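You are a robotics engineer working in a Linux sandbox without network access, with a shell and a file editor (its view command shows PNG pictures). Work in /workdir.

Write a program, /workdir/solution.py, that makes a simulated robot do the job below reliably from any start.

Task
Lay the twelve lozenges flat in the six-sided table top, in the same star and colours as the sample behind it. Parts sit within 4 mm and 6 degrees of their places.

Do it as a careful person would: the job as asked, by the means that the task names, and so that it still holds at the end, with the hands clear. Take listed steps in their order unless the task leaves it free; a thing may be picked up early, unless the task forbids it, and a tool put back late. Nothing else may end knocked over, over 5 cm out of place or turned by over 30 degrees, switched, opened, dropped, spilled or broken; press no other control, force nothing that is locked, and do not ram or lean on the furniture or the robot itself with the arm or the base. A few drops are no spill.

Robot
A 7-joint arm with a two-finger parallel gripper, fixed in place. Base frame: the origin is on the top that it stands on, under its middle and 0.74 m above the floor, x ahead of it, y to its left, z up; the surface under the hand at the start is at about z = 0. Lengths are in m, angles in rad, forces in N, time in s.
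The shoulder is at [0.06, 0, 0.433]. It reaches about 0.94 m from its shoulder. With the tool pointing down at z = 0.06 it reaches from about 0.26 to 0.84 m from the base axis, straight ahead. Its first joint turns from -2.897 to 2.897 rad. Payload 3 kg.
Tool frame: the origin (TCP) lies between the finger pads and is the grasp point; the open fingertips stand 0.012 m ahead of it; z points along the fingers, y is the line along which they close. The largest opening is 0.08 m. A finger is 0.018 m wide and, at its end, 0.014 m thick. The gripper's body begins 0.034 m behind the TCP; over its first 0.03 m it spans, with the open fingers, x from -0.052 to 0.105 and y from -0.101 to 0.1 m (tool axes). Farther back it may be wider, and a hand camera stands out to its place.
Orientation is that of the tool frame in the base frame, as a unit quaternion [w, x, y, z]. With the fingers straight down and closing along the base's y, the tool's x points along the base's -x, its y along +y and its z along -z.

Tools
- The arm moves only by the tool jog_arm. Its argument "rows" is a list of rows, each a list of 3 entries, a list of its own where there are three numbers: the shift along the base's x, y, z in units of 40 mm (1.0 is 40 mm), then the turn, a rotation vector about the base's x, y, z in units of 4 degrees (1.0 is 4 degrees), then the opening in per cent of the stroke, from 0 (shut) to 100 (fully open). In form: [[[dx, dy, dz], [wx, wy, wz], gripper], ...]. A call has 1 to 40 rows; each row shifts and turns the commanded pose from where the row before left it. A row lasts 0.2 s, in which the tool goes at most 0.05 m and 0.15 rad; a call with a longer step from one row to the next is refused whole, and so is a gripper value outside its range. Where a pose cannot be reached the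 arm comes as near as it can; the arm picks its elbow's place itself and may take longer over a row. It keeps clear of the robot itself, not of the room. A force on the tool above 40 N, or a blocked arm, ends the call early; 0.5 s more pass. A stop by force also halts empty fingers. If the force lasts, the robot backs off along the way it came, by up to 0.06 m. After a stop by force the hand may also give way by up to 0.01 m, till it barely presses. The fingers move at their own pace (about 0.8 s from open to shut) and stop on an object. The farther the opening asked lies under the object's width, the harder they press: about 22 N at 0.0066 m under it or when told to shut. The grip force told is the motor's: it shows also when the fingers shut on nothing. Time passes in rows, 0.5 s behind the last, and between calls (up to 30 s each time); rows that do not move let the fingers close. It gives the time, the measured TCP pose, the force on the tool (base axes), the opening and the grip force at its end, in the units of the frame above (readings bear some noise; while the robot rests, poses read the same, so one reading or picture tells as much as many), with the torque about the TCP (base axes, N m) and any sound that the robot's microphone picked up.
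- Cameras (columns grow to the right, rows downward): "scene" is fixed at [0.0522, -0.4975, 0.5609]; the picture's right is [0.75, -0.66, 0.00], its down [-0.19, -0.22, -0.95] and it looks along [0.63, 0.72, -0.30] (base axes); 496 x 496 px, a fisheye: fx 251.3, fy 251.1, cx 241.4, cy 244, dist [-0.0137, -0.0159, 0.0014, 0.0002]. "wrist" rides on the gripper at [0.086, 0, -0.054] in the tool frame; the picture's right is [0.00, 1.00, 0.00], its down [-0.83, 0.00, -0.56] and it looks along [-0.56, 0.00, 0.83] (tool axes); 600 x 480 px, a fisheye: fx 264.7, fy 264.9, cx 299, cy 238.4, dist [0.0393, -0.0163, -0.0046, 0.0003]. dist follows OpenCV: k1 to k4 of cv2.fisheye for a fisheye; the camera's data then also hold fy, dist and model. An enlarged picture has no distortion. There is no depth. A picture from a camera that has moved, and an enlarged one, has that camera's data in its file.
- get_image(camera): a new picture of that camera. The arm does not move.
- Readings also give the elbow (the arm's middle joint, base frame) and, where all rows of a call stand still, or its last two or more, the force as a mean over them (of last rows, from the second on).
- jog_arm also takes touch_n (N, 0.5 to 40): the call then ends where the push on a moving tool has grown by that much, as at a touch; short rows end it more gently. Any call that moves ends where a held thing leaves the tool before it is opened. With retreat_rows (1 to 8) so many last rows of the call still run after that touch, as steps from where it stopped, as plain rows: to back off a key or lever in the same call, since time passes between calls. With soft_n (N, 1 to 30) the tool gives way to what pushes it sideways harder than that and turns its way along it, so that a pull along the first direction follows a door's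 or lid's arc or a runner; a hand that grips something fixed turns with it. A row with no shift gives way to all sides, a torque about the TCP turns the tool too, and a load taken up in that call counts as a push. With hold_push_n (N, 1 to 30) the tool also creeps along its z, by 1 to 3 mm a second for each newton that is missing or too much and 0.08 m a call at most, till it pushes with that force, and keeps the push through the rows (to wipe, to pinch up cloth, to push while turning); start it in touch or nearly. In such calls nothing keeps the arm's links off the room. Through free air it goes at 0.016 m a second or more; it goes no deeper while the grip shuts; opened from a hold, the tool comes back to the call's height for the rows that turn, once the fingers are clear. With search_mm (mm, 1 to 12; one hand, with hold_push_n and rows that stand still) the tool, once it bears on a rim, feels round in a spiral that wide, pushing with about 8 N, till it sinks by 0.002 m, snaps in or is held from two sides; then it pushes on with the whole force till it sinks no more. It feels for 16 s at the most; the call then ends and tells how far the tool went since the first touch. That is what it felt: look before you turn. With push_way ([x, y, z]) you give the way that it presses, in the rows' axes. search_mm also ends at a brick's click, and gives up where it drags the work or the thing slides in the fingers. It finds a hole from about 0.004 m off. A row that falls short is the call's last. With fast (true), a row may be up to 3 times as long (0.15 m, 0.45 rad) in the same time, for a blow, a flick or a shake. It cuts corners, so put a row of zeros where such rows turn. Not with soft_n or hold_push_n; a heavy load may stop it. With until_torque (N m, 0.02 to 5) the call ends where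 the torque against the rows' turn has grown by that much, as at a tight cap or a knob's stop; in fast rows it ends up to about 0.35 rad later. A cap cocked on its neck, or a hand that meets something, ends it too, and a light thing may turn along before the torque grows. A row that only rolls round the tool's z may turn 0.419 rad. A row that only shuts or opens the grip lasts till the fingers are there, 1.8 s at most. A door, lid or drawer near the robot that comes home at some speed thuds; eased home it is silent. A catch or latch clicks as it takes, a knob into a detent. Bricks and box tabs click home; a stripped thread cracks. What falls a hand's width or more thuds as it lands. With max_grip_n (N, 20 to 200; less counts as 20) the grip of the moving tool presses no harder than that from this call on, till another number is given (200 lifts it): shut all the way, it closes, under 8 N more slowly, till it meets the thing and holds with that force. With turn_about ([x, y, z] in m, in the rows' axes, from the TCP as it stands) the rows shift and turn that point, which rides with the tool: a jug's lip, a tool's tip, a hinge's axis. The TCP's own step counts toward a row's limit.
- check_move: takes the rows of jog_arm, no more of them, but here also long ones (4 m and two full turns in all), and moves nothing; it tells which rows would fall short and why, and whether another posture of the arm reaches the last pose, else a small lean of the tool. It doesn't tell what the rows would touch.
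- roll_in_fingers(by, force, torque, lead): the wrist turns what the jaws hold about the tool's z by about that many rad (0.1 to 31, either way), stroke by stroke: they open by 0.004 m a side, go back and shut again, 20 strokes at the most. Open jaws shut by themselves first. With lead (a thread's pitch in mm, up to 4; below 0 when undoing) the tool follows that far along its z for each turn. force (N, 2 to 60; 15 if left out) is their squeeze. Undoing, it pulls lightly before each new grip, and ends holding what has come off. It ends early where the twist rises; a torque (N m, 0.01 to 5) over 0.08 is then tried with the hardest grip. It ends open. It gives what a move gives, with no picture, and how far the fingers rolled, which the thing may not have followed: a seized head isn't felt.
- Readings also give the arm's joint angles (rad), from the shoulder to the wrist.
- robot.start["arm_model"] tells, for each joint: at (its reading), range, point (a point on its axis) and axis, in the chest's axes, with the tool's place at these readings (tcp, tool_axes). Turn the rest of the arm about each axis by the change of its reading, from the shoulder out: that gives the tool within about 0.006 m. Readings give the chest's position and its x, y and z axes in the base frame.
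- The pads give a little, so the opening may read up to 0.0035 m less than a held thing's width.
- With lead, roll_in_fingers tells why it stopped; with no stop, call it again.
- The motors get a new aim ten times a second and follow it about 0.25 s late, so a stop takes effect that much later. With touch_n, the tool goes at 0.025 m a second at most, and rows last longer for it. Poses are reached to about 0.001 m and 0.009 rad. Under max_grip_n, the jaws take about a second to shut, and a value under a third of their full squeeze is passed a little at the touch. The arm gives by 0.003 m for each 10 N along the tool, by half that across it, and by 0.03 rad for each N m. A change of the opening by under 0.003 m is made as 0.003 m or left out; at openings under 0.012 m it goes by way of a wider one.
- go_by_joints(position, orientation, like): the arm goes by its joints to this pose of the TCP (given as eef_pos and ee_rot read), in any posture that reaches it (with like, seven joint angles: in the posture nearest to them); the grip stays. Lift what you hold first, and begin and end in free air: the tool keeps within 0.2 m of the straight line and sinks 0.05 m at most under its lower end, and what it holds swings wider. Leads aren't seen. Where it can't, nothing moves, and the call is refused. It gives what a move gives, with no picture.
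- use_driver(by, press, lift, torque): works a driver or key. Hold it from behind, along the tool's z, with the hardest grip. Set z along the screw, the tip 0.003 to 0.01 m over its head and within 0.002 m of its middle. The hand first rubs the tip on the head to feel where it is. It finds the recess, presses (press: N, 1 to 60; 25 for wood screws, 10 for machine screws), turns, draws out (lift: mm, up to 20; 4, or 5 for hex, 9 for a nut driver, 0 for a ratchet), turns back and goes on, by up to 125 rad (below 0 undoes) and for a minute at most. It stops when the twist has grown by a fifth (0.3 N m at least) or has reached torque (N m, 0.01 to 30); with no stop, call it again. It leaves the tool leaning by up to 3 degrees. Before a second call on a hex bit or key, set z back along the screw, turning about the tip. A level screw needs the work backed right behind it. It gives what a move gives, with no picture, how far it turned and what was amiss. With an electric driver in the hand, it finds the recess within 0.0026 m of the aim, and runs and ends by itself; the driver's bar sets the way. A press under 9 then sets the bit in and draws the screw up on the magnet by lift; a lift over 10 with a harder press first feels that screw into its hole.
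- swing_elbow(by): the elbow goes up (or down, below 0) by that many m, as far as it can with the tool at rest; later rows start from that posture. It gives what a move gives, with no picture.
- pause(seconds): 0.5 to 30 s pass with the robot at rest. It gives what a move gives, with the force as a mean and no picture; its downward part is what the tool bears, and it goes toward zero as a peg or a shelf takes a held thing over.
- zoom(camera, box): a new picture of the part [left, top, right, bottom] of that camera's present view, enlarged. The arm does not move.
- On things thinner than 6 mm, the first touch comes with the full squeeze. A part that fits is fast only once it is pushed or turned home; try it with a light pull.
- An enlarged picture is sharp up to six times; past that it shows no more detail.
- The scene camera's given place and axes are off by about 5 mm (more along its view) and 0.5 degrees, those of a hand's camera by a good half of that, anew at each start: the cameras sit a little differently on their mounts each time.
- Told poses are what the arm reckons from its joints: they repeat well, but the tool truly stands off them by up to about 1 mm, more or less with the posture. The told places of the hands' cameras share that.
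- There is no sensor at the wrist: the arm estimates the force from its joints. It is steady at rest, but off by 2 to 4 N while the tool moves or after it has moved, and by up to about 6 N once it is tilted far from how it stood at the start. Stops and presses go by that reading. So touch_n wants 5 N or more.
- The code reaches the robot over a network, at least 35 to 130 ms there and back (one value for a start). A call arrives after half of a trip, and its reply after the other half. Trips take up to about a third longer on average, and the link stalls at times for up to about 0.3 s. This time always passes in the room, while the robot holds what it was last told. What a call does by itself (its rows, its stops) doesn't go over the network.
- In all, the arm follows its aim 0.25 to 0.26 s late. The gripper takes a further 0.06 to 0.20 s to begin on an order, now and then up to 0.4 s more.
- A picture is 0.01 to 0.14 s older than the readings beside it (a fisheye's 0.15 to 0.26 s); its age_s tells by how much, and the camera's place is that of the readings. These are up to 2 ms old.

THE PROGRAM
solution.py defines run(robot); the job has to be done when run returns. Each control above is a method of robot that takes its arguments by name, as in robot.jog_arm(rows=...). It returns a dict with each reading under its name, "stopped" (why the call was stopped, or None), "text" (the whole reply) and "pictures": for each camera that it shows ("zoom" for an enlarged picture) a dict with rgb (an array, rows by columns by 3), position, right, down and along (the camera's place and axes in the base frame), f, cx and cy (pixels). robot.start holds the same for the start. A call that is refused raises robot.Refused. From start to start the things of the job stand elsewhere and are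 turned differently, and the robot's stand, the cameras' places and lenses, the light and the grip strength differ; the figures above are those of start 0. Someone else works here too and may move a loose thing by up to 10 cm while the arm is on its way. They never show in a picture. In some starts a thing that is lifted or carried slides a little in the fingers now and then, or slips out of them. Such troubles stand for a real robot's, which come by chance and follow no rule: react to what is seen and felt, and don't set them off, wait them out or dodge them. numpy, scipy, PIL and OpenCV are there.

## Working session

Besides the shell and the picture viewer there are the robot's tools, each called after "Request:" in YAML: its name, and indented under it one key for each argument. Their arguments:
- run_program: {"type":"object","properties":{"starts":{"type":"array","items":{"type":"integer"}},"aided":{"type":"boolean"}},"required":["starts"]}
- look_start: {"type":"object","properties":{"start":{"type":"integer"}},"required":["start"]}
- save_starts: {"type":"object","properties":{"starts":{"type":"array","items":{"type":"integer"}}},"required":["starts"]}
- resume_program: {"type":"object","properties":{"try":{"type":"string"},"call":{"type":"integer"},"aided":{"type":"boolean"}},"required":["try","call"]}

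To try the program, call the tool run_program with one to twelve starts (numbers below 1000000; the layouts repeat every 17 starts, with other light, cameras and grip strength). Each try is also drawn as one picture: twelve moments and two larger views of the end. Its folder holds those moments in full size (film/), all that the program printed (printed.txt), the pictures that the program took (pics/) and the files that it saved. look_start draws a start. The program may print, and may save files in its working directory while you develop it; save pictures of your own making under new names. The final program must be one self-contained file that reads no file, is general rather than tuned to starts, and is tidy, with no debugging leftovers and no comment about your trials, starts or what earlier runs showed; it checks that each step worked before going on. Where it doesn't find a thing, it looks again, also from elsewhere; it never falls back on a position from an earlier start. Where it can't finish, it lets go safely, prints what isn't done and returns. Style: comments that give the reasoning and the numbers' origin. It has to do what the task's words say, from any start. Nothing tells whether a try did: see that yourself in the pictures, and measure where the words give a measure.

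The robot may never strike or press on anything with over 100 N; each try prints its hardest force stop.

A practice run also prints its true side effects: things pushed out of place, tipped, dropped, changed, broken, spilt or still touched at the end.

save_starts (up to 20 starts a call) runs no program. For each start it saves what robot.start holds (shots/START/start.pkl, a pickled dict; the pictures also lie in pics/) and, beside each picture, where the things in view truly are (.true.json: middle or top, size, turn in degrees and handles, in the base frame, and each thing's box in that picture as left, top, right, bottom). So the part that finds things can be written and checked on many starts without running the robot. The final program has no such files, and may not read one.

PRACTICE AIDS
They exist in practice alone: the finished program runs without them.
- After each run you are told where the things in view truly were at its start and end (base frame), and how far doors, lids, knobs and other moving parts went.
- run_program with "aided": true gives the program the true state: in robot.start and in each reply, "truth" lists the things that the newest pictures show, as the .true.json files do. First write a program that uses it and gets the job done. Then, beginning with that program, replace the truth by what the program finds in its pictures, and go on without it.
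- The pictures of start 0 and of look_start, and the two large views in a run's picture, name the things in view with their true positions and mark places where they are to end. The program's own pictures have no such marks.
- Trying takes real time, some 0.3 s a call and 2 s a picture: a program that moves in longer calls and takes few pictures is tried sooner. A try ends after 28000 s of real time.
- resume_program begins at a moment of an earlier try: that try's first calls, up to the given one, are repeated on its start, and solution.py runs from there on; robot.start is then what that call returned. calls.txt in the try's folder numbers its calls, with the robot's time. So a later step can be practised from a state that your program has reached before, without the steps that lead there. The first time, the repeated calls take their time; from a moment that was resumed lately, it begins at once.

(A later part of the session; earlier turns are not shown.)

```bash
cd /workdir; cat src/p1_geometry* src/p2_vision*
```

```text
import itertools
from dataclasses import dataclass

import cv2
import numpy as np
from scipy.cluster.hierarchy import fclusterdata
from scipy.ndimage import gaussian_filter1d, maximum_filter
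from scipy.optimize import linear_sum_assignment
from scipy.spatial.transform import Rotation

# ---------------------------------------------------------------- sizes (m, rad)

# A lozenge is a prism on a 60 degree rhombus. Its frame lies in the middle of its top face,
# with x along the long diagonal.
SIDE, THICK = 0.061, 0.017
FLATS = SIDE * np.sin(np.pi / 3)        # between two parallel sides; also half the long diagonal

# The table top is a hexagonal tray. Its frame lies in its middle at the height of the rim,
# with x toward the side that faces the sample. Widths are from the middle to a side.
TRAY_OUTER, TRAY_INNER = 0.1385, 0.108
RIM_Z, FLOOR_Z = 0.020, 0.008
LAID_Z = FLOOR_Z + THICK                # top face of a lozenge that lies in the tray

# Laid edge to edge, the pattern is 2.3 mm narrower all round than the tray. The cells' middles
# are set so far out that the corners meet the rim and each joint is 1.3 mm wide.
CORNER_RADIUS, STAR_RADIUS = 1.5 * SIDE + 0.0026, FLATS + 0.0013

# The sample leans back on a stand; this is the height of its pattern's middle.
SAMPLE_Z, SAMPLE_LEAN = 0.1535, np.radians(14.5)

# The robot: where its first joint's axis stands, and the tool's axes when it points down.
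AXIS = np.array([0.06, 0.0])
DOWN = np.diag([-1.0, 1.0, -1.0])
ROLL_MIDDLE = np.radians(45)            # the last joint turns 164 degrees to either side of this
TIP = 0.012                             # fingertips ahead of the grasp point
STROKE = 0.08


# ---------------------------------------------------------------- geometry

def frame(position=(0, 0, 0), turn=(0, 0, 0)):
    """A 4 x 4 pose from a position and a rotation vector."""
    pose = np.eye(4)
    pose[:3, :3] = Rotation.from_rotvec(turn).as_matrix()
    pose[:3, 3] = position
    return pose


def level(x, y, z, yaw):
    return frame((x, y, z), (0, 0, yaw))


def apply(pose, points):
    return np.asarray(points) @ pose[:3, :3].T + pose[:3, 3]


def inverse(pose):
    return np.linalg.inv(pose)


def shifted(pose, shift):
    moved = pose.copy()
    moved[:3, 3] += shift
    return moved


def difference(goal, pose):
    """Shift and rotation vector, in base axes, that take pose to goal."""
    turn = Rotation.from_matrix(goal[:3, :3] @ pose[:3, :3].T).as_rotvec()
    return np.r_[goal[:3, 3] - pose[:3, 3], turn]


def advanced(pose, step):
    """The pose after a step of the kind that difference() gives."""
    moved = shifted(pose, step[:3])
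    moved[:3, :3] = Rotation.from_rotvec(step[3:]).as_matrix() @ pose[:3, :3]
    return moved


def yaw_of(pose):
    return np.arctan2(pose[1, 0], pose[0, 0])


def tilt_of(pose):
    return np.arccos(min(1.0, abs(pose[2, 2])))


def twins(pose):
    """A lozenge looks the same after half a turn."""
    return pose, pose @ level(0, 0, 0, np.pi)


def aligned(pose, like):
    """The twin of a lozenge's pose that is turned most like another."""
    return max(twins(pose), key=lambda twin: twin[:3, 0] @ like[:3, 0])


def heading(angle):
    return np.array([np.cos(angle), np.sin(angle), 0.0])


def apart(a, b):
    """Distance between two poses, seen from above."""
    return np.linalg.norm(a[:2, 3] - b[:2, 3])


class Prism:
    """A convex prism that hangs from its top face, which lies at z = 0 of its frame."""

    def __init__(self, corners, height):
        self.height = height
        self.starts = np.array([(x, y, 0.0) for x, y, *_ in corners])
        self.ends = np.roll(self.starts, -1, axis=0)
        outward = np.cross(self.ends - self.starts, (0, 0, 1))
        self.normals = outward / np.linalg.norm(outward, axis=1, keepdims=True)
        self.offsets = (self.normals * self.starts).sum(axis=1)
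        self.stretches = round(np.linalg.norm(outward[0]) / 0.012)      # per side, to fit edges by
        self.rim = np.linspace(self.starts, self.ends, 10, endpoint=False).reshape(-1, 3)

    def corners(self, margin):
        """The corners of the prism, grown by about that much all round."""
        top = self.starts * (1 + margin / self.offsets[0]) + (0, 0, margin)
        return np.vstack([top, top - (0, 0, self.height + 2 * margin)])

    def outside(self, points):
        """How far points lie outside the outline, seen along the prism's z."""
        return (points @ self.normals.T - self.offsets).max(axis=-1)

    def clearance(self, points):
        """A lower bound of the points' distance from the solid; below 0 inside it."""
        z = points[..., 2]
        return np.maximum(self.outside(points), np.maximum(z, -self.height - z))


def hexagon(to_side, height):
    return Prism([heading(np.pi / 6 + k * np.pi / 3) * to_side / np.cos(np.pi / 6)
                  for k in range(6)], height)


LOZENGE = Prism([(FLATS, 0), (0, SIDE / 2), (-FLATS, 0), (0, -SIDE / 2)], THICK)
TRAY = hexagon(TRAY_OUTER, RIM_Z)
RECESS = hexagon(TRAY_INNER, RIM_Z - FLOOR_Z)
SAMPLE = hexagon(TRAY_OUTER, 0.13)      # with the strut behind it
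SAMPLE_FOOT = Prism([(0.13, 0.115), (-0.055, 0.115), (-0.055, -0.115), (0.13, -0.115)], 0.04)

# Points spread over the inner 60 % of a lozenge's top face, to read its colour.
FACE = np.array([(FLATS * (u + v) / 2, SIDE * (u - v) / 4, 0.0)
                 for u in np.linspace(-0.6, 0.6, 5) for v in np.linspace(-0.6, 0.6, 5)])


def pattern(corner_radius, star_radius):
    """The twelve cells in a hexagon's frame: six across its corners, then the star's six points."""
    corners = [level(*heading(a) * corner_radius, a + np.pi / 2)
               for a in np.radians(np.arange(30, 360, 60))]
    star = [level(*heading(a) * star_radius, a) for a in np.radians(np.arange(0, 360, 60))]
    return corners + star


# ---------------------------------------------------------------- pictures

# Colours are taken as (lightness, red - green, green - blue) of the square roots of the pixel
# values: on that scale a wood keeps nearly the same two chroma values in light and in shade.
# Lightness counts less, since shadows change it too.
COLOUR_AXES = np.array([[0, 0.4, 0], [1, -1, 0], [0, 1, -1]], np.float32)


class View:
    """One picture of the hand camera. What shows the hand itself is blanked out with NaN."""

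    def __init__(self, picture, tool, mount):
        self.lens = picture
        self.tool = tool
        self.mount = mount                  # the camera's pose on the tool, shared by all views
        self.image = cv2.GaussianBlur(np.sqrt(picture["rgb"].astype(np.float32)), (0, 0), 0.6)
        self.image = self.image @ COLOUR_AXES.T
        # Outside the lens's circle the picture is black all over.
        height, width = self.image.shape[:2]
        rows, columns = np.indices((height, width))
        outer = np.hypot(columns - picture["cx"], rows - picture["cy"]) > 0.47 * width
        mask = (outer & (cv2.blur(picture["rgb"].max(axis=2), (3, 3)) < 14)).astype(np.uint8)
        mask = cv2.dilate(mask, np.ones((9, 9), np.uint8))
        # The gripper's body fills the picture below its front edge.
        edge = self.pixels(apply(tool, [(0.03, y, -0.037) for y in np.linspace(-0.13, 0.13, 27)]))
        cv2.fillPoly(mask, [np.vstack([edge, (width, height), (0, height)]).astype(np.int32)], 1)
        self.image[mask > 0] = np.nan

    @property
    def pose(self):
        return self.tool @ self.mount

    def blank(self, points):
        """Takes a near thing out of the picture, so that its edges are not mistaken for others."""
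        mask = np.zeros(self.image.shape[:2], np.uint8)
        cv2.fillConvexPoly(mask, cv2.convexHull(self.pixels(points).round().astype(np.int32)), 1)
        self.image[mask > 0] = np.nan

    def blank_fingers(self, opening):
        profile = ((-0.001, 0.014), (0.018, 0.014), (-0.001, -0.012), (0.038, -0.03),
                   (0.008, -0.04), (0.038, -0.04))
        for side in (-1, 1):
            self.blank(apply(self.tool, [(x, side * (opening / 2 + y), z)
                                         for x in (-0.012, 0.012) for y, z in profile]))

    def pixels(self, points):
        """Projection by OpenCV's fisheye model."""
        x, y, z = np.moveaxis(apply(inverse(self.pose), points), -1, 0)
        off_axis = np.hypot(x, y) + 1e-12
        angle = np.minimum(np.arctan2(off_axis, z), 1.5)
        scale = angle * np.polyval([*self.lens["dist"][::-1], 1], angle ** 2) / off_axis
        return np.stack([self.lens["cx"] + self.lens["f"] * scale * x,
                         self.lens["cy"] + self.lens["fy"] * scale * y], axis=-1)

    def colours(self, points):
        """The colour at each point in space; NaN where the picture does not show it."""
        where = self.pixels(points).astype(np.float32)
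        grid = where.reshape(-1, where.shape[-2], 2)
        read = cv2.remap(self.image, grid, None, cv2.INTER_LINEAR, borderValue=(np.nan,) * 3)
        return read.reshape(*where.shape[:-1], 3)

    def pixel_size(self, point):
        return np.linalg.norm(point - self.pose[:3, 3]) / self.lens["f"]

    def steepness(self, point):
        """The sine of the angle at which the view looks down on a point."""
        ray = self.pose[:3, 3] - point
        return ray[2] / np.linalg.norm(ray)


def outline_candidates(views, shape, middle, reach, step):
    """Level poses, at the height of middle and within reach of it, where shape's outline shows.

    Each view is redrawn as seen from above. Edges at that height coincide in all views and
    edges at other heights do not, so the mean edge strength picks out the right ones. The
    best come first.
    """
    ticks = np.arange(-reach, reach + step / 2, step)
    plane = np.stack([*np.meshgrid(ticks, ticks), np.zeros((len(ticks),) * 2)], axis=-1) + middle
    half = 0.4 * np.linalg.norm(shape.ends[0] - shape.starts[0]) / step
    u, v = np.meshgrid(*[np.arange(-int(half) - 2, int(half) + 3)] * 2)
    directions = np.radians(np.arange(0, 180, 5))
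    strength = np.zeros((len(directions), len(ticks), len(ticks)), np.float32)
    weight = np.zeros_like(strength)
    for view in views:
        flat = cv2.GaussianBlur(view.colours(plane), (5, 5), 1.0)
        slopes = [cv2.Sobel(flat, cv2.CV_32F, *order) / 2 for order in ((1, 0), (0, 1))]
        seen = np.isfinite(slopes[0] + slopes[1]).all(axis=2)
        slopes = [np.where(seen[..., None], slope, 0) for slope in slopes]
        sharpness = np.linalg.norm(plane - view.pose[:3, 3], axis=2) ** -3.0 * seen
        for k, a in enumerate(directions):
            cos, sin = float(np.cos(a)), float(np.sin(a))
            line = np.clip(1 - abs(u * cos + v * sin), 0, 1) * (abs(v * cos - u * sin) <= half)
            across = cv2.filter2D(slopes[0] * cos + slopes[1] * sin, -1, line / line.sum())
            strength[k] += sharpness * np.tanh(np.linalg.norm(across, axis=2) / 1.5)
            weight[k] += sharpness
    strength /= weight + 1e-6
    # The outline repeats after half a turn (lozenge) or a sixth of one (hexagon).
    yaws = directions if len(shape.starts) == 4 else directions[:12]
    score = np.zeros((len(yaws), len(ticks), len(ticks)), np.float32)
    for k, yaw in enumerate(yaws):
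        turn = level(0, 0, 0, yaw)
        for centre, normal in zip(apply(turn, (shape.starts + shape.ends) / 2),
                                  apply(turn, shape.normals)):
            index = round(np.degrees(np.arctan2(normal[1], normal[0])) / 5) % len(directions)
            move = np.float32([[1, 0, -centre[0] / step], [0, 1, -centre[1] / step]])
            score[k] += cv2.warpAffine(strength[index], move, score.shape[1:]) / len(shape.starts)
    peaks = (score == maximum_filter(score, (7, 9, 9), mode="wrap")) & (score > 0.3)
    found = sorted(np.argwhere(peaks), key=lambda peak: -score[tuple(peak)])
    return (level(*plane[row, column], yaws[k]) for k, row, column in found[:500])


# ---------------------------------------------------------------- fitting shapes to edges

# An edge is looked for at these offsets, as shares of the reach; a few more serve the smoothing.
TICKS = np.arange(-21, 22) / 16
SCATTER = np.random.default_rng(0).uniform(-1, 1, (3000, 6))


@dataclass
class Edges:
    """Short stretches of a shape's edges and where one view shows them; a row per stretch."""
    points: np.ndarray          # on the shape, in its frame
    place: np.ndarray           # which stretch of the outline it is, counted round the shape
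    sharp: np.ndarray           # whether it is the top's edge with the background right behind it
    normals: np.ndarray         # square to the edge and to the line of sight, in base axes
    span: np.ndarray            # how far to either side it was looked for
    strength: np.ndarray        # the change of colour at each of the TICKS
    seen_at: np.ndarray         # the likeliest edge, in the base frame
    contrast: np.ndarray
    sigma: np.ndarray           # how well that is known

    def errors(self, pose):
        return ((self.seen_at - apply(pose, self.points)) * self.normals).sum(axis=1)

    def weights(self, pose, spread):
        """Inverse variances, cut down for faint edges and for those far from the fit."""
        scale = np.hypot(self.sigma, spread)
        return (np.clip(self.contrast / 0.6 - 0.3, 0, 1) / self.sigma ** 2
                / (1 + (self.errors(pose) / (2 * scale)) ** 2) ** 2)

    def slopes(self, pose, about):
        """How the errors fall as the shape is shifted, and turned about a point."""
        arms = apply(pose, self.points) - about
        return np.hstack([self.normals, np.cross(arms, self.normals)])

    def merits(self, pose, steps):
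        """How much of the shape would lie on edges after each of these steps."""
        ticks = self.slopes(pose, pose[:3, 3]) @ steps.T / self.span[:, None] - TICKS[0]
        index = np.clip(ticks / (TICKS[1] - TICKS[0]) + 1.5, 0, len(TICKS) + 1).astype(int)
        table = np.pad(np.tanh(self.strength / 1.5), ((0, 0), (1, 1)))
        return np.where(self.sharp, 1, 0.6) @ np.take_along_axis(table, index, axis=1)


def find_edges(view, shape, pose, reach, clearance=None):
    """Looks for the shape's edges up to reach to either side of where pose puts them.

    Of a side that faces the camera, both the top edge and the foot are used, but count less: the
    one fades when top and side are lit alike, the other in its own shadow. clearance, if given,
    knows the things around, and the stretches that they hide are left out.
    """
    eye = view.pose[:3, 3]
    along = np.linspace(0.07, 0.93, 5 * shape.stretches)[:, None]
    tops = shape.starts[:, None] + along * (shape.ends - shape.starts)[:, None]
    tops = tops.reshape(-1, 5, 3)
    facing = np.repeat(shape.normals @ apply(inverse(pose), eye) - shape.offsets, shape.stretches)
    place = np.r_[np.arange(len(tops)), np.flatnonzero(facing > 0)]
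    local = np.vstack([tops, tops[facing > 0] - (0, 0, shape.height)])
    points = apply(pose, local)
    middles = points[:, 2]
    distance = np.linalg.norm(eye - middles, axis=1)
    rays = (eye - middles) / distance[:, None]
    normals = np.cross(points[:, 1] - points[:, 0], rays)
    normals /= np.linalg.norm(normals, axis=1, keepdims=True)
    pixel = distance / view.lens["f"]
    span = np.maximum(reach, 3 * pixel)
    across = (span[:, None] * TICKS)[..., None] * normals[:, None]
    profile = view.colours(points[:, :, None] + across[:, None]).mean(axis=1)
    # Scaled so that a sharp step reads about as its height.
    strength = np.linalg.norm(gaussian_filter1d(profile, 2.5, 1, order=1, mode="nearest"), axis=2)
    strength *= 2.5 * np.hypot(2.5, 16 * pixel / span)[:, None]
    shown = np.isfinite(strength).all(axis=1)
    if clearance:
        sight = middles[:, None] + rays[:, None] * np.arange(0.003, 0.045, 0.004)[:, None]
        shown &= clearance(sight).min(axis=1) > -0.0005
    if not shown.any():
        return None

    before, here, after = strength[:, :-2], strength[:, 1:-1], strength[:, 2:]
    crests = np.where((here >= before) & (here > after), here, 0)
    # Any clear edge counts the same, so that a neighbour's stronger one does not win.
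    best = np.arange(len(here)), np.argmax(np.tanh(crests) * np.exp(-TICKS[1:-1] ** 2), axis=1)
    bend = np.minimum(before - 2 * here + after, -1e-6)[best]
    offset = span * (TICKS[1:-1][best[1]] - np.clip((after - before)[best] / bend / 2, -1, 1) / 16)
    wall = np.maximum(shape.height * facing[place] / distance, 0)       # how wide the side looks
    sigma = np.hypot(np.hypot(0.4 * pixel, 0.00015), np.minimum(wall / 2, pixel))
    columns = (local[:, 2], place, wall == 0, normals, span, strength,
               middles + offset[:, None] * normals, crests[best], sigma)
    return Edges(*(column[shown] for column in columns))


def settle(seen, pose, start, sigma, reach):
    """The pose that suits the edges best, given that it is within about sigma of start."""
    prior = np.diag(np.asarray(sigma, float) ** -2)
    for spread in reach / 2 ** np.arange(1, 5):
        matrix, pull = prior.copy(), prior @ difference(start, pose)
        for edges in seen:
            slopes, weights = edges.slopes(pose, pose[:3, 3]), edges.weights(pose, spread)
            matrix += slopes.T @ (slopes * weights[:, None])
            pull += slopes.T @ (weights * edges.errors(pose))
        pose = advanced(pose, np.linalg.solve(matrix, pull))
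    return pose


def fit(views, shape, start, sigma, clearance=None):
    """Moves a pose onto the shape's edges. sigma is how far it may be off: x, y, z and turns.

    Single edges are easily mistaken for each other, so the whole outline is first tried at poses
    scattered ever more closely round the best one. Gives the pose and its support: the share of
    the outline that was found there, for the worst side and on the whole.
    """
    def look(reach):
        return [edges for view in views if (edges := find_edges(view, shape, pose, reach, clearance))]

    pose, spread = start, 2 * np.asarray(sigma, float)
    while spread[:3].max() > 0.0025:
        seen, best = look(1.2 * spread[:3].max()), np.zeros(6)
        for scale in (1, 0.4) if seen else ():
            steps = np.vstack([best, best + scale * spread * SCATTER])
            best = steps[np.argmax(sum(edges.merits(pose, steps) for edges in seen))]
        pose, spread = advanced(pose, best), spread / 3
    for reach in (0.002, 0.0012):
        seen = look(reach)
        pose = settle(seen, pose, start, sigma, reach)
    hits, total = np.zeros((2, len(shape.starts) * shape.stretches))
    for edges in seen:
        near = (abs(edges.errors(pose)) < 0.0005 + 2 * edges.sigma) & (edges.contrast > 0.45)
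        hits[np.unique(edges.place[near])] += 1 / edges.span.min()
        total[np.unique(edges.place)] += 1 / edges.span.min()
    hits, total = (tally.reshape(-1, shape.stretches).sum(axis=1) for tally in (hits, total))
    shares = hits / np.maximum(total, 1e-9)
    return pose, (shares.min(), shares.mean())


def calibrate(views, tray, mount):
    """Fits the tray's pose and, in place, the camera's mount to the tray's outer edge.

    Views with the hand turned different ways tell the two apart. Gives the tray's pose.
    """
    # The mount is good to about 3 mm and 0.3 degrees; the tray lies level on the bench.
    prior = np.diag(np.array([0.004] * 3 + [0.01] * 3 + [0.1, 0.1, 0.001, 1e-3, 1e-3, 1]) ** -2)
    given = mount.copy()
    for reach in (0.012, 0.007, 0.004, 0.002, 0.0015):
        seen = [(view, edges) for view in views if (edges := find_edges(view, TRAY, tray, reach))]
        change = np.zeros(12)
        on_bench = level(*tray[:2, 3], RIM_Z, yaw_of(tray))
        rest = np.r_[difference(given, mount), difference(on_bench, tray)]
        rows, errors, weights = [], [], []
        for view, edges in seen:
            top = edges.sharp
            by_camera = -edges.slopes(tray, view.pose[:3, 3]) @ np.kron(np.eye(2), view.tool[:3, :3])
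            rows.append(np.hstack([by_camera, edges.slopes(tray, tray[:3, 3])])[top])
            errors.append(edges.errors(tray)[top])
            weights.append(edges.weights(tray, 1.0)[top])
        rows, errors, weights = np.vstack(rows), np.concatenate(errors), np.concatenate(weights)
        for spread in reach / 2 ** np.arange(5):
            robust = weights / (1 + (errors - rows @ change) ** 2 / (spread ** 2 + 0.0006 ** 2)) ** 2
            change = np.linalg.solve(prior + rows.T @ (rows * robust[:, None]),
                                     prior @ rest + rows.T @ (robust * errors))
        mount[:] = advanced(mount, change[:6])
        tray = advanced(tray, change[6:])
    return tray
```

```bash
cd /workdir; cat src/p3_finding* src/p4_arm*
```

```text
# ---------------------------------------------------------------- finding things

WOODS = 3                               # a light one, a red one and a dark one

# Bright light washes a wood's colour out. These axes discount that: along each, one wood varies
# by about 0.25 between sun and shade, while the woods lie 1.5 and more apart on the first.
TONE_AXES = np.array([[0.5, 1.85, -1], [0, 0.3, 0.6], [-0.4, 0, 0]])

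ANYHOW = [0.007, 0.007, 0.005, 0.2, 0.2, 0.1]       # how far one that may be tilted may be off


def best_views(views, pose):
    """The four nearest views of a lozenge's face. At a low angle any clutter would pass for one."""
    shown = [view for view in views if view.steepness(pose[:3, 3]) > 0.45
             and np.isfinite(view.colours(apply(pose, FACE))).mean() > 0.7]
    return sorted(shown, key=lambda view: view.pixel_size(pose[:3, 3]))[:4]


def tone_at(views, points):
    """The tone of a surface and how uneven it is, from the views that show most of its points."""
    reads, weights = [], []
    for view in views:
        colours = view.colours(points)
        colours = colours[np.isfinite(colours).all(axis=1)]
        if len(colours) > 0.7 * len(points):
            middle = np.median(colours, axis=0)
            reads.append([*middle, abs((colours - middle) @ TONE_AXES[0]).mean()])
            weights.append(view.pixel_size(points.mean(axis=0)) ** -2)
    mean = np.average(reads, axis=0, weights=weights) if reads else np.full(4, np.nan)
    return TONE_AXES @ mean[:3], mean[3]


def wall_contrast(views, pose):
    """A gap between laid pieces has a lozenge's outline too, but shows their walls within it.

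    Gives how far the tone differs from the middle's, at the side where that is plainest.
    """
    depth, contrasts = 0.009, [0.0]
    for view in views:
        eye = apply(inverse(pose), view.pose[:3, 3])
        middle, _ = tone_at([view], apply(pose, 0.6 * FACE))
        for start, end, normal in zip(LOZENGE.starts, LOZENGE.ends, LOZENGE.normals):
            inset = depth * (FLATS / 2 - normal @ eye) / np.linalg.norm(eye)
            if inset > 0.001 + 3 * view.pixel_size(pose[:3, 3]):
                wall = np.linspace(start, end, 15)[4:-4] - (0, 0, depth)
                contrasts.append(np.linalg.norm(tone_at([view], apply(pose, wall))[0] - middle))
    return np.nanmax(contrasts)


def stands_out(views, pose):
    """How far a face's colour is from that of the bench round it, against how much both vary.

    A lozenge gives 2 and more; clutter that happens to have its outline gives about 1 or less.
    """
    ratios = []
    for view in views:
        face = view.colours(apply(pose, 1.35 * FACE))
        around = view.colours(apply(pose, 1.9 * LOZENGE.rim - (0, 0, THICK / 2)))
        if np.isfinite(around).any():
            middles = [np.nanmedian(colours, axis=0) for colours in (face, around)]
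            spread = sum(np.nanpercentile(np.linalg.norm(colours - middle, axis=1), share)
                         for colours, middle, share in zip((face, around), middles, (85, 50)))
            ratios.append(np.linalg.norm(middles[0] - middles[1]) / spread)
    return np.median(ratios or 0)


def find_tray(views):
    """The tray's pose, up to a sixth of a turn, or None."""
    seeds = outline_candidates(views, TRAY, np.array([0.3, 0, RIM_Z]), 0.75, 0.005)
    fits = [fit(views, TRAY, seed, [0.005, 0.005, 0.002, 0.005, 0.005, 0.04])
            for seed in itertools.islice(seeds, 4)]
    pose, (_, support) = max(fits, key=lambda found: found[1][1], default=(None, (0, 0)))
    return pose if support > 0.53 else None


def find_sample(views, tray):
    """The pose of the sample's face, with x up along it, or None.

    It is looked for behind each side of the tray that faces away from the robot. No colours are
    assumed: the right pose is the one where each cell is of one colour and its neighbours differ.
    """
    cells = pattern(1.5 * SIDE, FLATS)
    spots = np.array([apply(cell, 0.62 * np.vstack([LOZENGE.starts, FACE[12]])) for cell in cells])
    first, second = np.array([pair for pair in itertools.combinations(range(12), 2)
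                              if apart(cells[pair[0]], cells[pair[1]]) < 1.05 * SIDE]).T
    upright = frame(turn=(0, SAMPLE_LEAN - np.pi / 2, 0))

    def best(stands):
        points = np.array([apply(stand @ upright, spots) for stand in stands])
        merit = np.zeros(len(stands))
        for view in views:
            colours = view.colours(points.reshape(len(stands), -1, 3)).reshape(points.shape)
            mean = colours.mean(axis=2)
            uneven = np.linalg.norm(colours - mean[:, :, None], axis=3).mean(axis=2)
            contrast = np.linalg.norm(mean[:, first] - mean[:, second], axis=2)
            merit += np.nansum(np.tanh(contrast) - np.tanh(uneven[:, first] + uneven[:, second]),
                               axis=1)
        return stands[np.argmax(merit)], merit.max()

    outward = tray[:3, 3] - (*AXIS, 0)
    sides = [level(*tray[:2, 3], SAMPLE_Z, yaw) for yaw in yaw_of(tray) + np.arange(6) * np.pi / 3
             if heading(yaw) @ outward > 0]
    offsets = [level(x, y, 0, yaw) for x in np.arange(0.17, 0.37, 0.015)
               for y in np.arange(-0.2, 0.2, 0.012) for yaw in np.radians(np.arange(-24, 25, 8))]
    stand, _ = max((best([side @ offset for offset in offsets]) for side in sides),
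                   key=lambda found: found[1])
    stand, merit = best([stand @ level(0.004 * x, 0.003 * y, 0, 0.03 * yaw)
                         for x, y, yaw in itertools.product(range(-4, 5), repeat=3)])
    # One clear view of the whole pattern gives about 0.6 for each of its 18 joints.
    return stand @ upright if merit > 9 else None


def read_sample(views, sample):
    """Each wood's tone and each cell's wood, or None if a cell is not in view."""
    tones = np.array([tone_at(views, apply(sample @ cell, FACE))[0]
                      for cell in pattern(1.5 * SIDE, FLATS)])
    if not np.isfinite(tones).all():
        return None
    kinds = fclusterdata(tones, WOODS, "maxclust", method="ward") - 1
    return np.array([tones[kinds == k].mean(axis=0) for k in range(WOODS)]), kinds


def find_held(view, pose):
    """The pose of the lozenge in the fingers, given its last one, or None; in the tool frame.

    Between the pads it can slide along the tool's x and z, and tip about its y. One view easily
    mistakes the foot of a side for its top, so the fit is begun from several such poses.
    """
    def merit(pose):
        edges = find_edges(view, LOZENGE, pose, 0.0012)
        return edges.merits(pose, np.zeros((1, 6)))[0] if edges else 0

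    slides = itertools.product((0, -0.004, 0.004), [0], (0, 0.004, 0.008), [0], (0, -0.1, 0.1), [0])
    fits = [fit([view], LOZENGE, advanced(pose, np.array(slide)),
                [0.0013, 0.0005, 0.0013, 0.004, 0.03, 0.004]) for slide in slides]
    merits = [merit(pose) for pose, _ in fits]
    merits[0] += 0.4        # of about 15: in doubt, it has not moved
    pose, (_, support) = fits[np.argmax(merits)]
    return pose if support > 0.7 else None


def flat(off):
    """How far a lozenge that lies flat may be from its supposed pose."""
    return [off, off, 0.0001, 0.001, 0.001, off / FLATS]


def facing(sample):
    """The way from the sample's front to its back."""
    return np.arctan2(-sample[0, 1], sample[1, 1])


@dataclass(eq=False)
class Lozenge:
    """A piece as last seen, or a cell of the pattern as it is to be filled."""
    pose: np.ndarray
    wood: int = -1
    tone: np.ndarray = None
    uneven: float = 0.0
    support: float = 0.0
    slides: int = 0

    @property
    def is_flat(self):
        """Whether it lies on the bench or on the tray's floor, and not on an edge or another."""
        return tilt_of(self.pose) < 0.04 and self.pose[2, 3] < LAID_Z + 0.003

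    def lies_in(self, cell, shift=0.003, turn=np.radians(4)):
        """The limits are those of the task, 4 mm and 6 degrees, less the error of measuring."""
        miss = difference(aligned(self.pose, cell.pose), cell.pose)
        return (self.wood == cell.wood and np.linalg.norm(miss[:3]) < shift
                and np.linalg.norm(miss[3:]) < turn)


class Bench:
    """What is known of the things on the bench."""

    def __init__(self, tray, sample, woods, kinds):
        # The sample is copied as if it were laid on its back: its top is the tray's far side.
        yaw = max(yaw_of(tray) + np.arange(6) * np.pi / 3,
                  key=lambda yaw: np.cos(yaw - facing(sample)))
        self.tray = level(*tray[:2, 3], RIM_Z, yaw)
        self.sample = sample
        self.woods = woods
        laid = shifted(self.tray, (0, 0, LAID_Z - RIM_Z))
        self.cells = [Lozenge(laid @ cell, kind)
                      for cell, kind in zip(pattern(CORNER_RADIUS, STAR_RADIUS), kinds)]
        self.pieces = []

    def fixtures(self, points):
        """The points' distance from the sample, and from a wall that may stand right behind it."""
        foot = level(*self.sample[:2, 3], SAMPLE_FOOT.height, facing(self.sample))
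        return np.min([SAMPLE.clearance(apply(inverse(self.sample), points)),
                       SAMPLE_FOOT.clearance(apply(inverse(foot), points)),
                       (foot[:3, 3] - points) @ self.tray[:3, 0] + SAMPLE.height], axis=0)

    def clearance(self, points, skip=None):
        """The points' distance from the bench, the tray and the near pieces but one."""
        local = apply(inverse(self.tray), points)
        in_recess = np.minimum(-RECESS.outside(local), local[..., 2] + RECESS.height)
        gaps = np.minimum(points[..., 2], np.maximum(TRAY.clearance(local), in_recess))
        low, high = points.reshape(-1, 3).min(axis=0), points.reshape(-1, 3).max(axis=0)
        for piece in self.pieces:
            middle = piece.pose[:3, 3]
            if piece is not skip and np.linalg.norm(middle - np.clip(middle, low, high)) < 0.075:
                gaps = np.minimum(gaps, LOZENGE.clearance(apply(inverse(piece.pose), points)))
        return gaps

    def room(self, pose, skip=None):
        """The gap all round a lozenge at this pose, taken at half its height."""
        points = np.vstack([LOZENGE.rim, FACE]) - (0, 0, THICK / 2)
        return self.clearance(apply(pose, points), skip).min()

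    def over_tray(self, pose):
        return TRAY.outside(apply(inverse(self.tray) @ pose, LOZENGE.rim)).min() < -0.003

    def anchor(self, view, skip=None):
        """Corrects a view's pose by the edges of the tray and then of the pieces laid in it.

        The told pose is off by a millimetre or two, differently in each posture of the arm.
        Gives the correction.
        """
        parts = [(TRAY, self.tray, None)] + [
            (LOZENGE, piece.pose, piece) for piece in self.pieces
            if piece is not skip and any(piece.lies_in(cell) for cell in self.cells)]
        tray = self.tray
        for reach, count in ((0.004, 1), (0.002, None), (0.0015, None)):
            seen = []
            for shape, pose, piece in parts[:count]:
                offset = inverse(self.tray) @ pose
                back = self.tray @ inverse(tray)
                edges = find_edges(view, shape, tray @ offset, reach,
                                   lambda points: self.clearance(apply(back, points), piece))
                if edges:
                    edges.points = apply(offset, edges.points)
                    edges.sigma = np.hypot(edges.sigma, 0.0005 if piece else 0)
                    seen.append(edges)
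            tray = settle(seen, tray, self.tray, [0.0012, 0.0012, 0.0005] + [0.003] * 3, reach)
        fix = self.tray @ inverse(tray)
        view.tool = fix @ view.tool
        return fix

    def measure(self, views, pose, sigma, skip=None):
        """The lozenge that lies within about sigma of pose, or None if there is none."""
        views = best_views(views, pose)
        pose, (worst, mean) = fit(views, LOZENGE, pose, sigma,
                                  lambda points: self.clearance(points, skip))
        if worst > 0.25 and mean > 0.68:
            return Lozenge(pose, -1, *tone_at(views, apply(pose, FACE)), mean)
        return None

    def is_piece(self, views, piece):
        """Whether what has a lozenge's outline is of one of the woods and has room where it is."""
        pose = piece.pose
        if not (np.linalg.norm(self.woods - piece.tone, axis=1).min() < 2.5 and piece.uneven < 0.3
                and self.room(pose) > -0.003 and self.fixtures(apply(pose, FACE)).min() > 0
                and self.clearance(apply(pose, FACE - (0, 0, THICK))).min() > -0.005):
            return False
        if self.over_tray(pose):
            return pose[2, 3] > LAID_Z + 0.005 or wall_contrast(views, pose) < 0.85
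        return stands_out(best_views(views, pose), pose) > 1.4

    def take_stock(self, views, earlier):
        """Finds the pieces: flat on the bench, flat in the tray, and then in any other pose."""
        def is_short():
            return len(self.pieces) < len(self.cells)

        def add(seeds, sigma, support=0.0):
            found = [piece for seed in seeds if (piece := self.measure(views, seed, sigma))]
            for piece in sorted(found, key=lambda piece: -piece.support):
                if is_short() and piece.support > support and self.is_piece(views, piece):
                    self.pieces.append(piece)

        def seeds(height, reach, count, possible):
            if not is_short():
                return []
            middle = np.array([*self.tray[:2, 3], height])
            outlines = outline_candidates(views, LOZENGE, middle, reach, 0.004)
            return list(itertools.islice((seed for seed in outlines if possible(seed)
                                          and self.room(seed) > -0.007
                                          and self.fixtures(seed[:3, 3]) > 0), count))

        def on_bench(pose):
            return not self.over_tray(pose) and apart(pose, level(*AXIS, 0, 0)) < 0.87

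        def raised(pose):
            """Height and tilt can be told only from near. Known outlines are not tried again."""
            return apart(pose, level(*AXIS, 0, 0)) < 0.68 and not any(
                apart(pose, piece.pose) < 0.025 and piece.pose[2, 3] > pose[2, 3] - 0.012
                and abs(pose[:3, 0] @ piece.pose[:3, 1]) < 0.3 for piece in self.pieces)

        def empty_cells():
            return [cell.pose for cell in self.cells if self.room(cell.pose) > -0.007]

        add(seeds(THICK, 0.66, 30, on_bench), flat(0.003))
        add(empty_cells(), flat(0.0015), 0.85)
        add(empty_cells() + seeds(LAID_Z, TRAY_INNER, 20, self.over_tray), flat(0.003))
        for height in (0.026, 0.034, 0.042):
            add(seeds(height, 0.6, 25, raised), ANYHOW, 0.8)
        # A fallen piece may hide others. What cannot be made out under it has not moved.
        for fallen in [piece for piece in self.pieces if not piece.is_flat]:
            for view in views:
                view.blank(apply(fallen.pose, LOZENGE.corners(0.002)))
            add(empty_cells(), flat(0.002))
            self.pieces += [piece for piece in earlier if piece.is_flat and self.room(piece.pose) > -0.003
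                            and apart(piece.pose, fallen.pose) < 0.08]
        self.sort_woods()

    def sort_woods(self):
        """Gives each piece its wood. The sample is lit otherwise than the bench, so the tones are
        matched as a set, which a common shift does not upset. Then the pieces' own tones count."""
        tones = np.array([piece.tone for piece in self.pieces]).reshape(-1, 3)
        kinds = np.array([cell.wood for cell in self.cells])
        pieces, cells = linear_sum_assignment(((tones[:, None] - self.woods[kinds]) ** 2).sum(axis=2))
        for wood in set(kinds[cells]):
            self.woods[wood] = np.median(tones[pieces[kinds[cells] == wood]], axis=0)
        for piece in self.pieces:
            piece.wood = np.argmin(np.linalg.norm(self.woods - piece.tone, axis=1))


# ---------------------------------------------------------------- the arm

def polar(pose):
    """A tool pose as (radius, bearing, height, roll, lean out, lean aside) about the first joint.

    Paths that are straight in these numbers go round the base, and since the roll is counted
    within the last joint's range, they never wind that joint past its ends.
    """
    x, y = pose[:2, 3] - AXIS
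    bearing = np.arctan2(y, x)
    turn = Rotation.from_rotvec((0, 0, -bearing)) * Rotation.from_matrix(pose[:3, :3] @ DOWN)
    roll = 2 * np.arctan2(*turn.as_quat()[2:])
    aside, out, _ = (turn * Rotation.from_rotvec((0, 0, -roll))).as_rotvec()
    roll = (roll - ROLL_MIDDLE + np.pi) % (2 * np.pi) + ROLL_MIDDLE - np.pi
    return np.array([np.hypot(x, y), bearing, pose[2, 3], roll, out, aside])


def from_polar(radius, bearing, height, roll=0.0, out=0.0, aside=0.0):
    pose = level(*(AXIS + radius * heading(bearing)[:2]), height, bearing)
    pose = pose @ frame(turn=(aside, out, 0)) @ level(0, 0, 0, roll)
    pose[:3, :3] = pose[:3, :3] @ DOWN
    return pose


def path(poses, length=0.045, angle=0.135):
    """The steps from the first pose through the others; by default just under a row's limits."""
    def between(a, b, count):
        return [from_polar(*numbers) for numbers in np.linspace(a, b, count + 1)]

    steps = []
    for a, b in itertools.pairwise(map(polar, poses)):
        sixths = np.array([difference(*pair) for pair in itertools.pairwise(between(a, b, 6))])
        longest = (np.linalg.norm(sixths.reshape(6, 2, 3), axis=2) / (length, angle)).max()
        steps += between(a, b, int(np.ceil(6 * longest - 1e-3)))[1:]
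    return steps


class Arm:
    """Moves the tool to poses in the base frame and takes pictures with the hand camera."""

    def __init__(self, robot):
        self.robot = robot
        self._read(robot.start)
        camera = robot.start["pictures"]["wrist"]
        axes = Rotation.from_matrix(np.transpose([camera[k] for k in ("right", "down", "along")]))
        self.mount = inverse(self.pose) @ frame(camera["position"], axes.as_rotvec())
        self.aim = self.pose
        self.opening = self.width

    def _read(self, reply):
        w, *xyz = reply["ee_rot"]
        self.pose = frame(reply["eef_pos"], Rotation.from_quat([*xyz, w]).as_rotvec())
        self.width = reply["width"]
        self.swivel = abs(reply["joint angles"][2])     # 0 with the elbow straight up

    def _rows(self, steps):
        changes = [difference(b, a) for a, b in itertools.pairwise([self.aim, *steps])]
        return [[(change[:3] / 0.04).tolist(), (np.degrees(change[3:]) / 4).tolist(),
                 float(np.clip(100 * self.opening / STROKE, 0, 100))] for change in changes]

    def _jog(self, steps, **guard):
        """Runs the steps; false if they were stopped or fell short."""
        for first in range(0, len(steps), 40):
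            part = steps[first:first + 40]
            reply = self.robot.jog_arm(rows=self._rows(part), **guard)
            self._read(reply)
            miss = difference(self.pose, part[-1])
            if reply["stopped"] or np.linalg.norm(miss[:3]) > 0.006 or abs(miss[3:]).max() > 0.04:
                self.aim = self.pose
                return False
            # Rows count from the commanded pose, which is not told. Friction leaves the tool a
            # little short of it, so the reckoning is drawn only half way to each reading.
            self.aim = advanced(part[-1], miss / 2)
        return True

    def move(self, *poses):
        """Through free air at full speed. A still row lets the arm settle for a picture."""
        return self._jog(path([self.aim, *poses]) + [poses[-1]])

    def feel(self, *poses):
        """Slowly, ending at a touch of 7 N; on the move the force reading is off by up to 4 N."""
        return self._jog(path([self.aim, *poses], 0.0025, 0.02) + [poses[-1]], touch_n=7)

    def press_along(self, *poses):
        """Slowly through the poses, at whatever height keeps the tool pressing down with 8 N."""
        steps = [shifted(step, (0, 0, self.aim[2, 3] - step[2, 3]))
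                 for step in path([self.aim, *poses], 0.003, 0.025)]
        steps = [self.aim] * 4 + steps + [steps[-1] if steps else self.aim] * 2
        rows = self._rows(steps)
        for first in range(0, len(rows), 40):
            self._read(self.robot.jog_arm(rows=rows[first:first + 40], hold_push_n=8,
                                          push_way=[0, 0, -1]))
        self.aim = self.pose

    def grip(self, opening):
        self.opening = opening
        self._jog([self.aim] * 3)

    def _repose(self, control, **arguments):
        """A change of posture. Where the robot finds none, the one it has must do."""
        try:
            self._read(control(**arguments))
            self.aim = self.pose
        except self.robot.Refused:
            pass

    def raise_elbow(self):
        """The arm swings its elbow aside near the base and leaves it there, which costs reach."""
        if self.swivel > 0.3:
            self._repose(self.robot.swing_elbow, by=0.2)

    def untwist(self):
        """High above the bench: back to the plain posture, if the shoulder has turned over."""
        if self.swivel > 1.3:
            bearing = np.clip(polar(self.pose)[1], -1, 1)
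            goal = from_polar(0.4, bearing, 0.42)
            self.move(goal)
            *xyz, w = Rotation.from_matrix(goal[:3, :3]).as_quat().tolist()
            self._repose(self.robot.go_by_joints, position=goal[:3, 3].tolist(),
                         orientation=[w, *xyz], like=[bearing, -0.3, 0, 2.65, 0, 1.0, 0])

    def reaches(self, *poses):
        rows = self._rows(path([self.aim, *poses], 0.2, 0.6))
        return not rows or "would fall short" not in self.robot.check_move(rows=rows)

    def picture(self):
        return View(self.robot.get_image(camera="wrist")["pictures"]["wrist"], self.pose, self.mount)

    def look(self):
        view = self.picture()
        view.blank_fingers(self.width)
        return view
```

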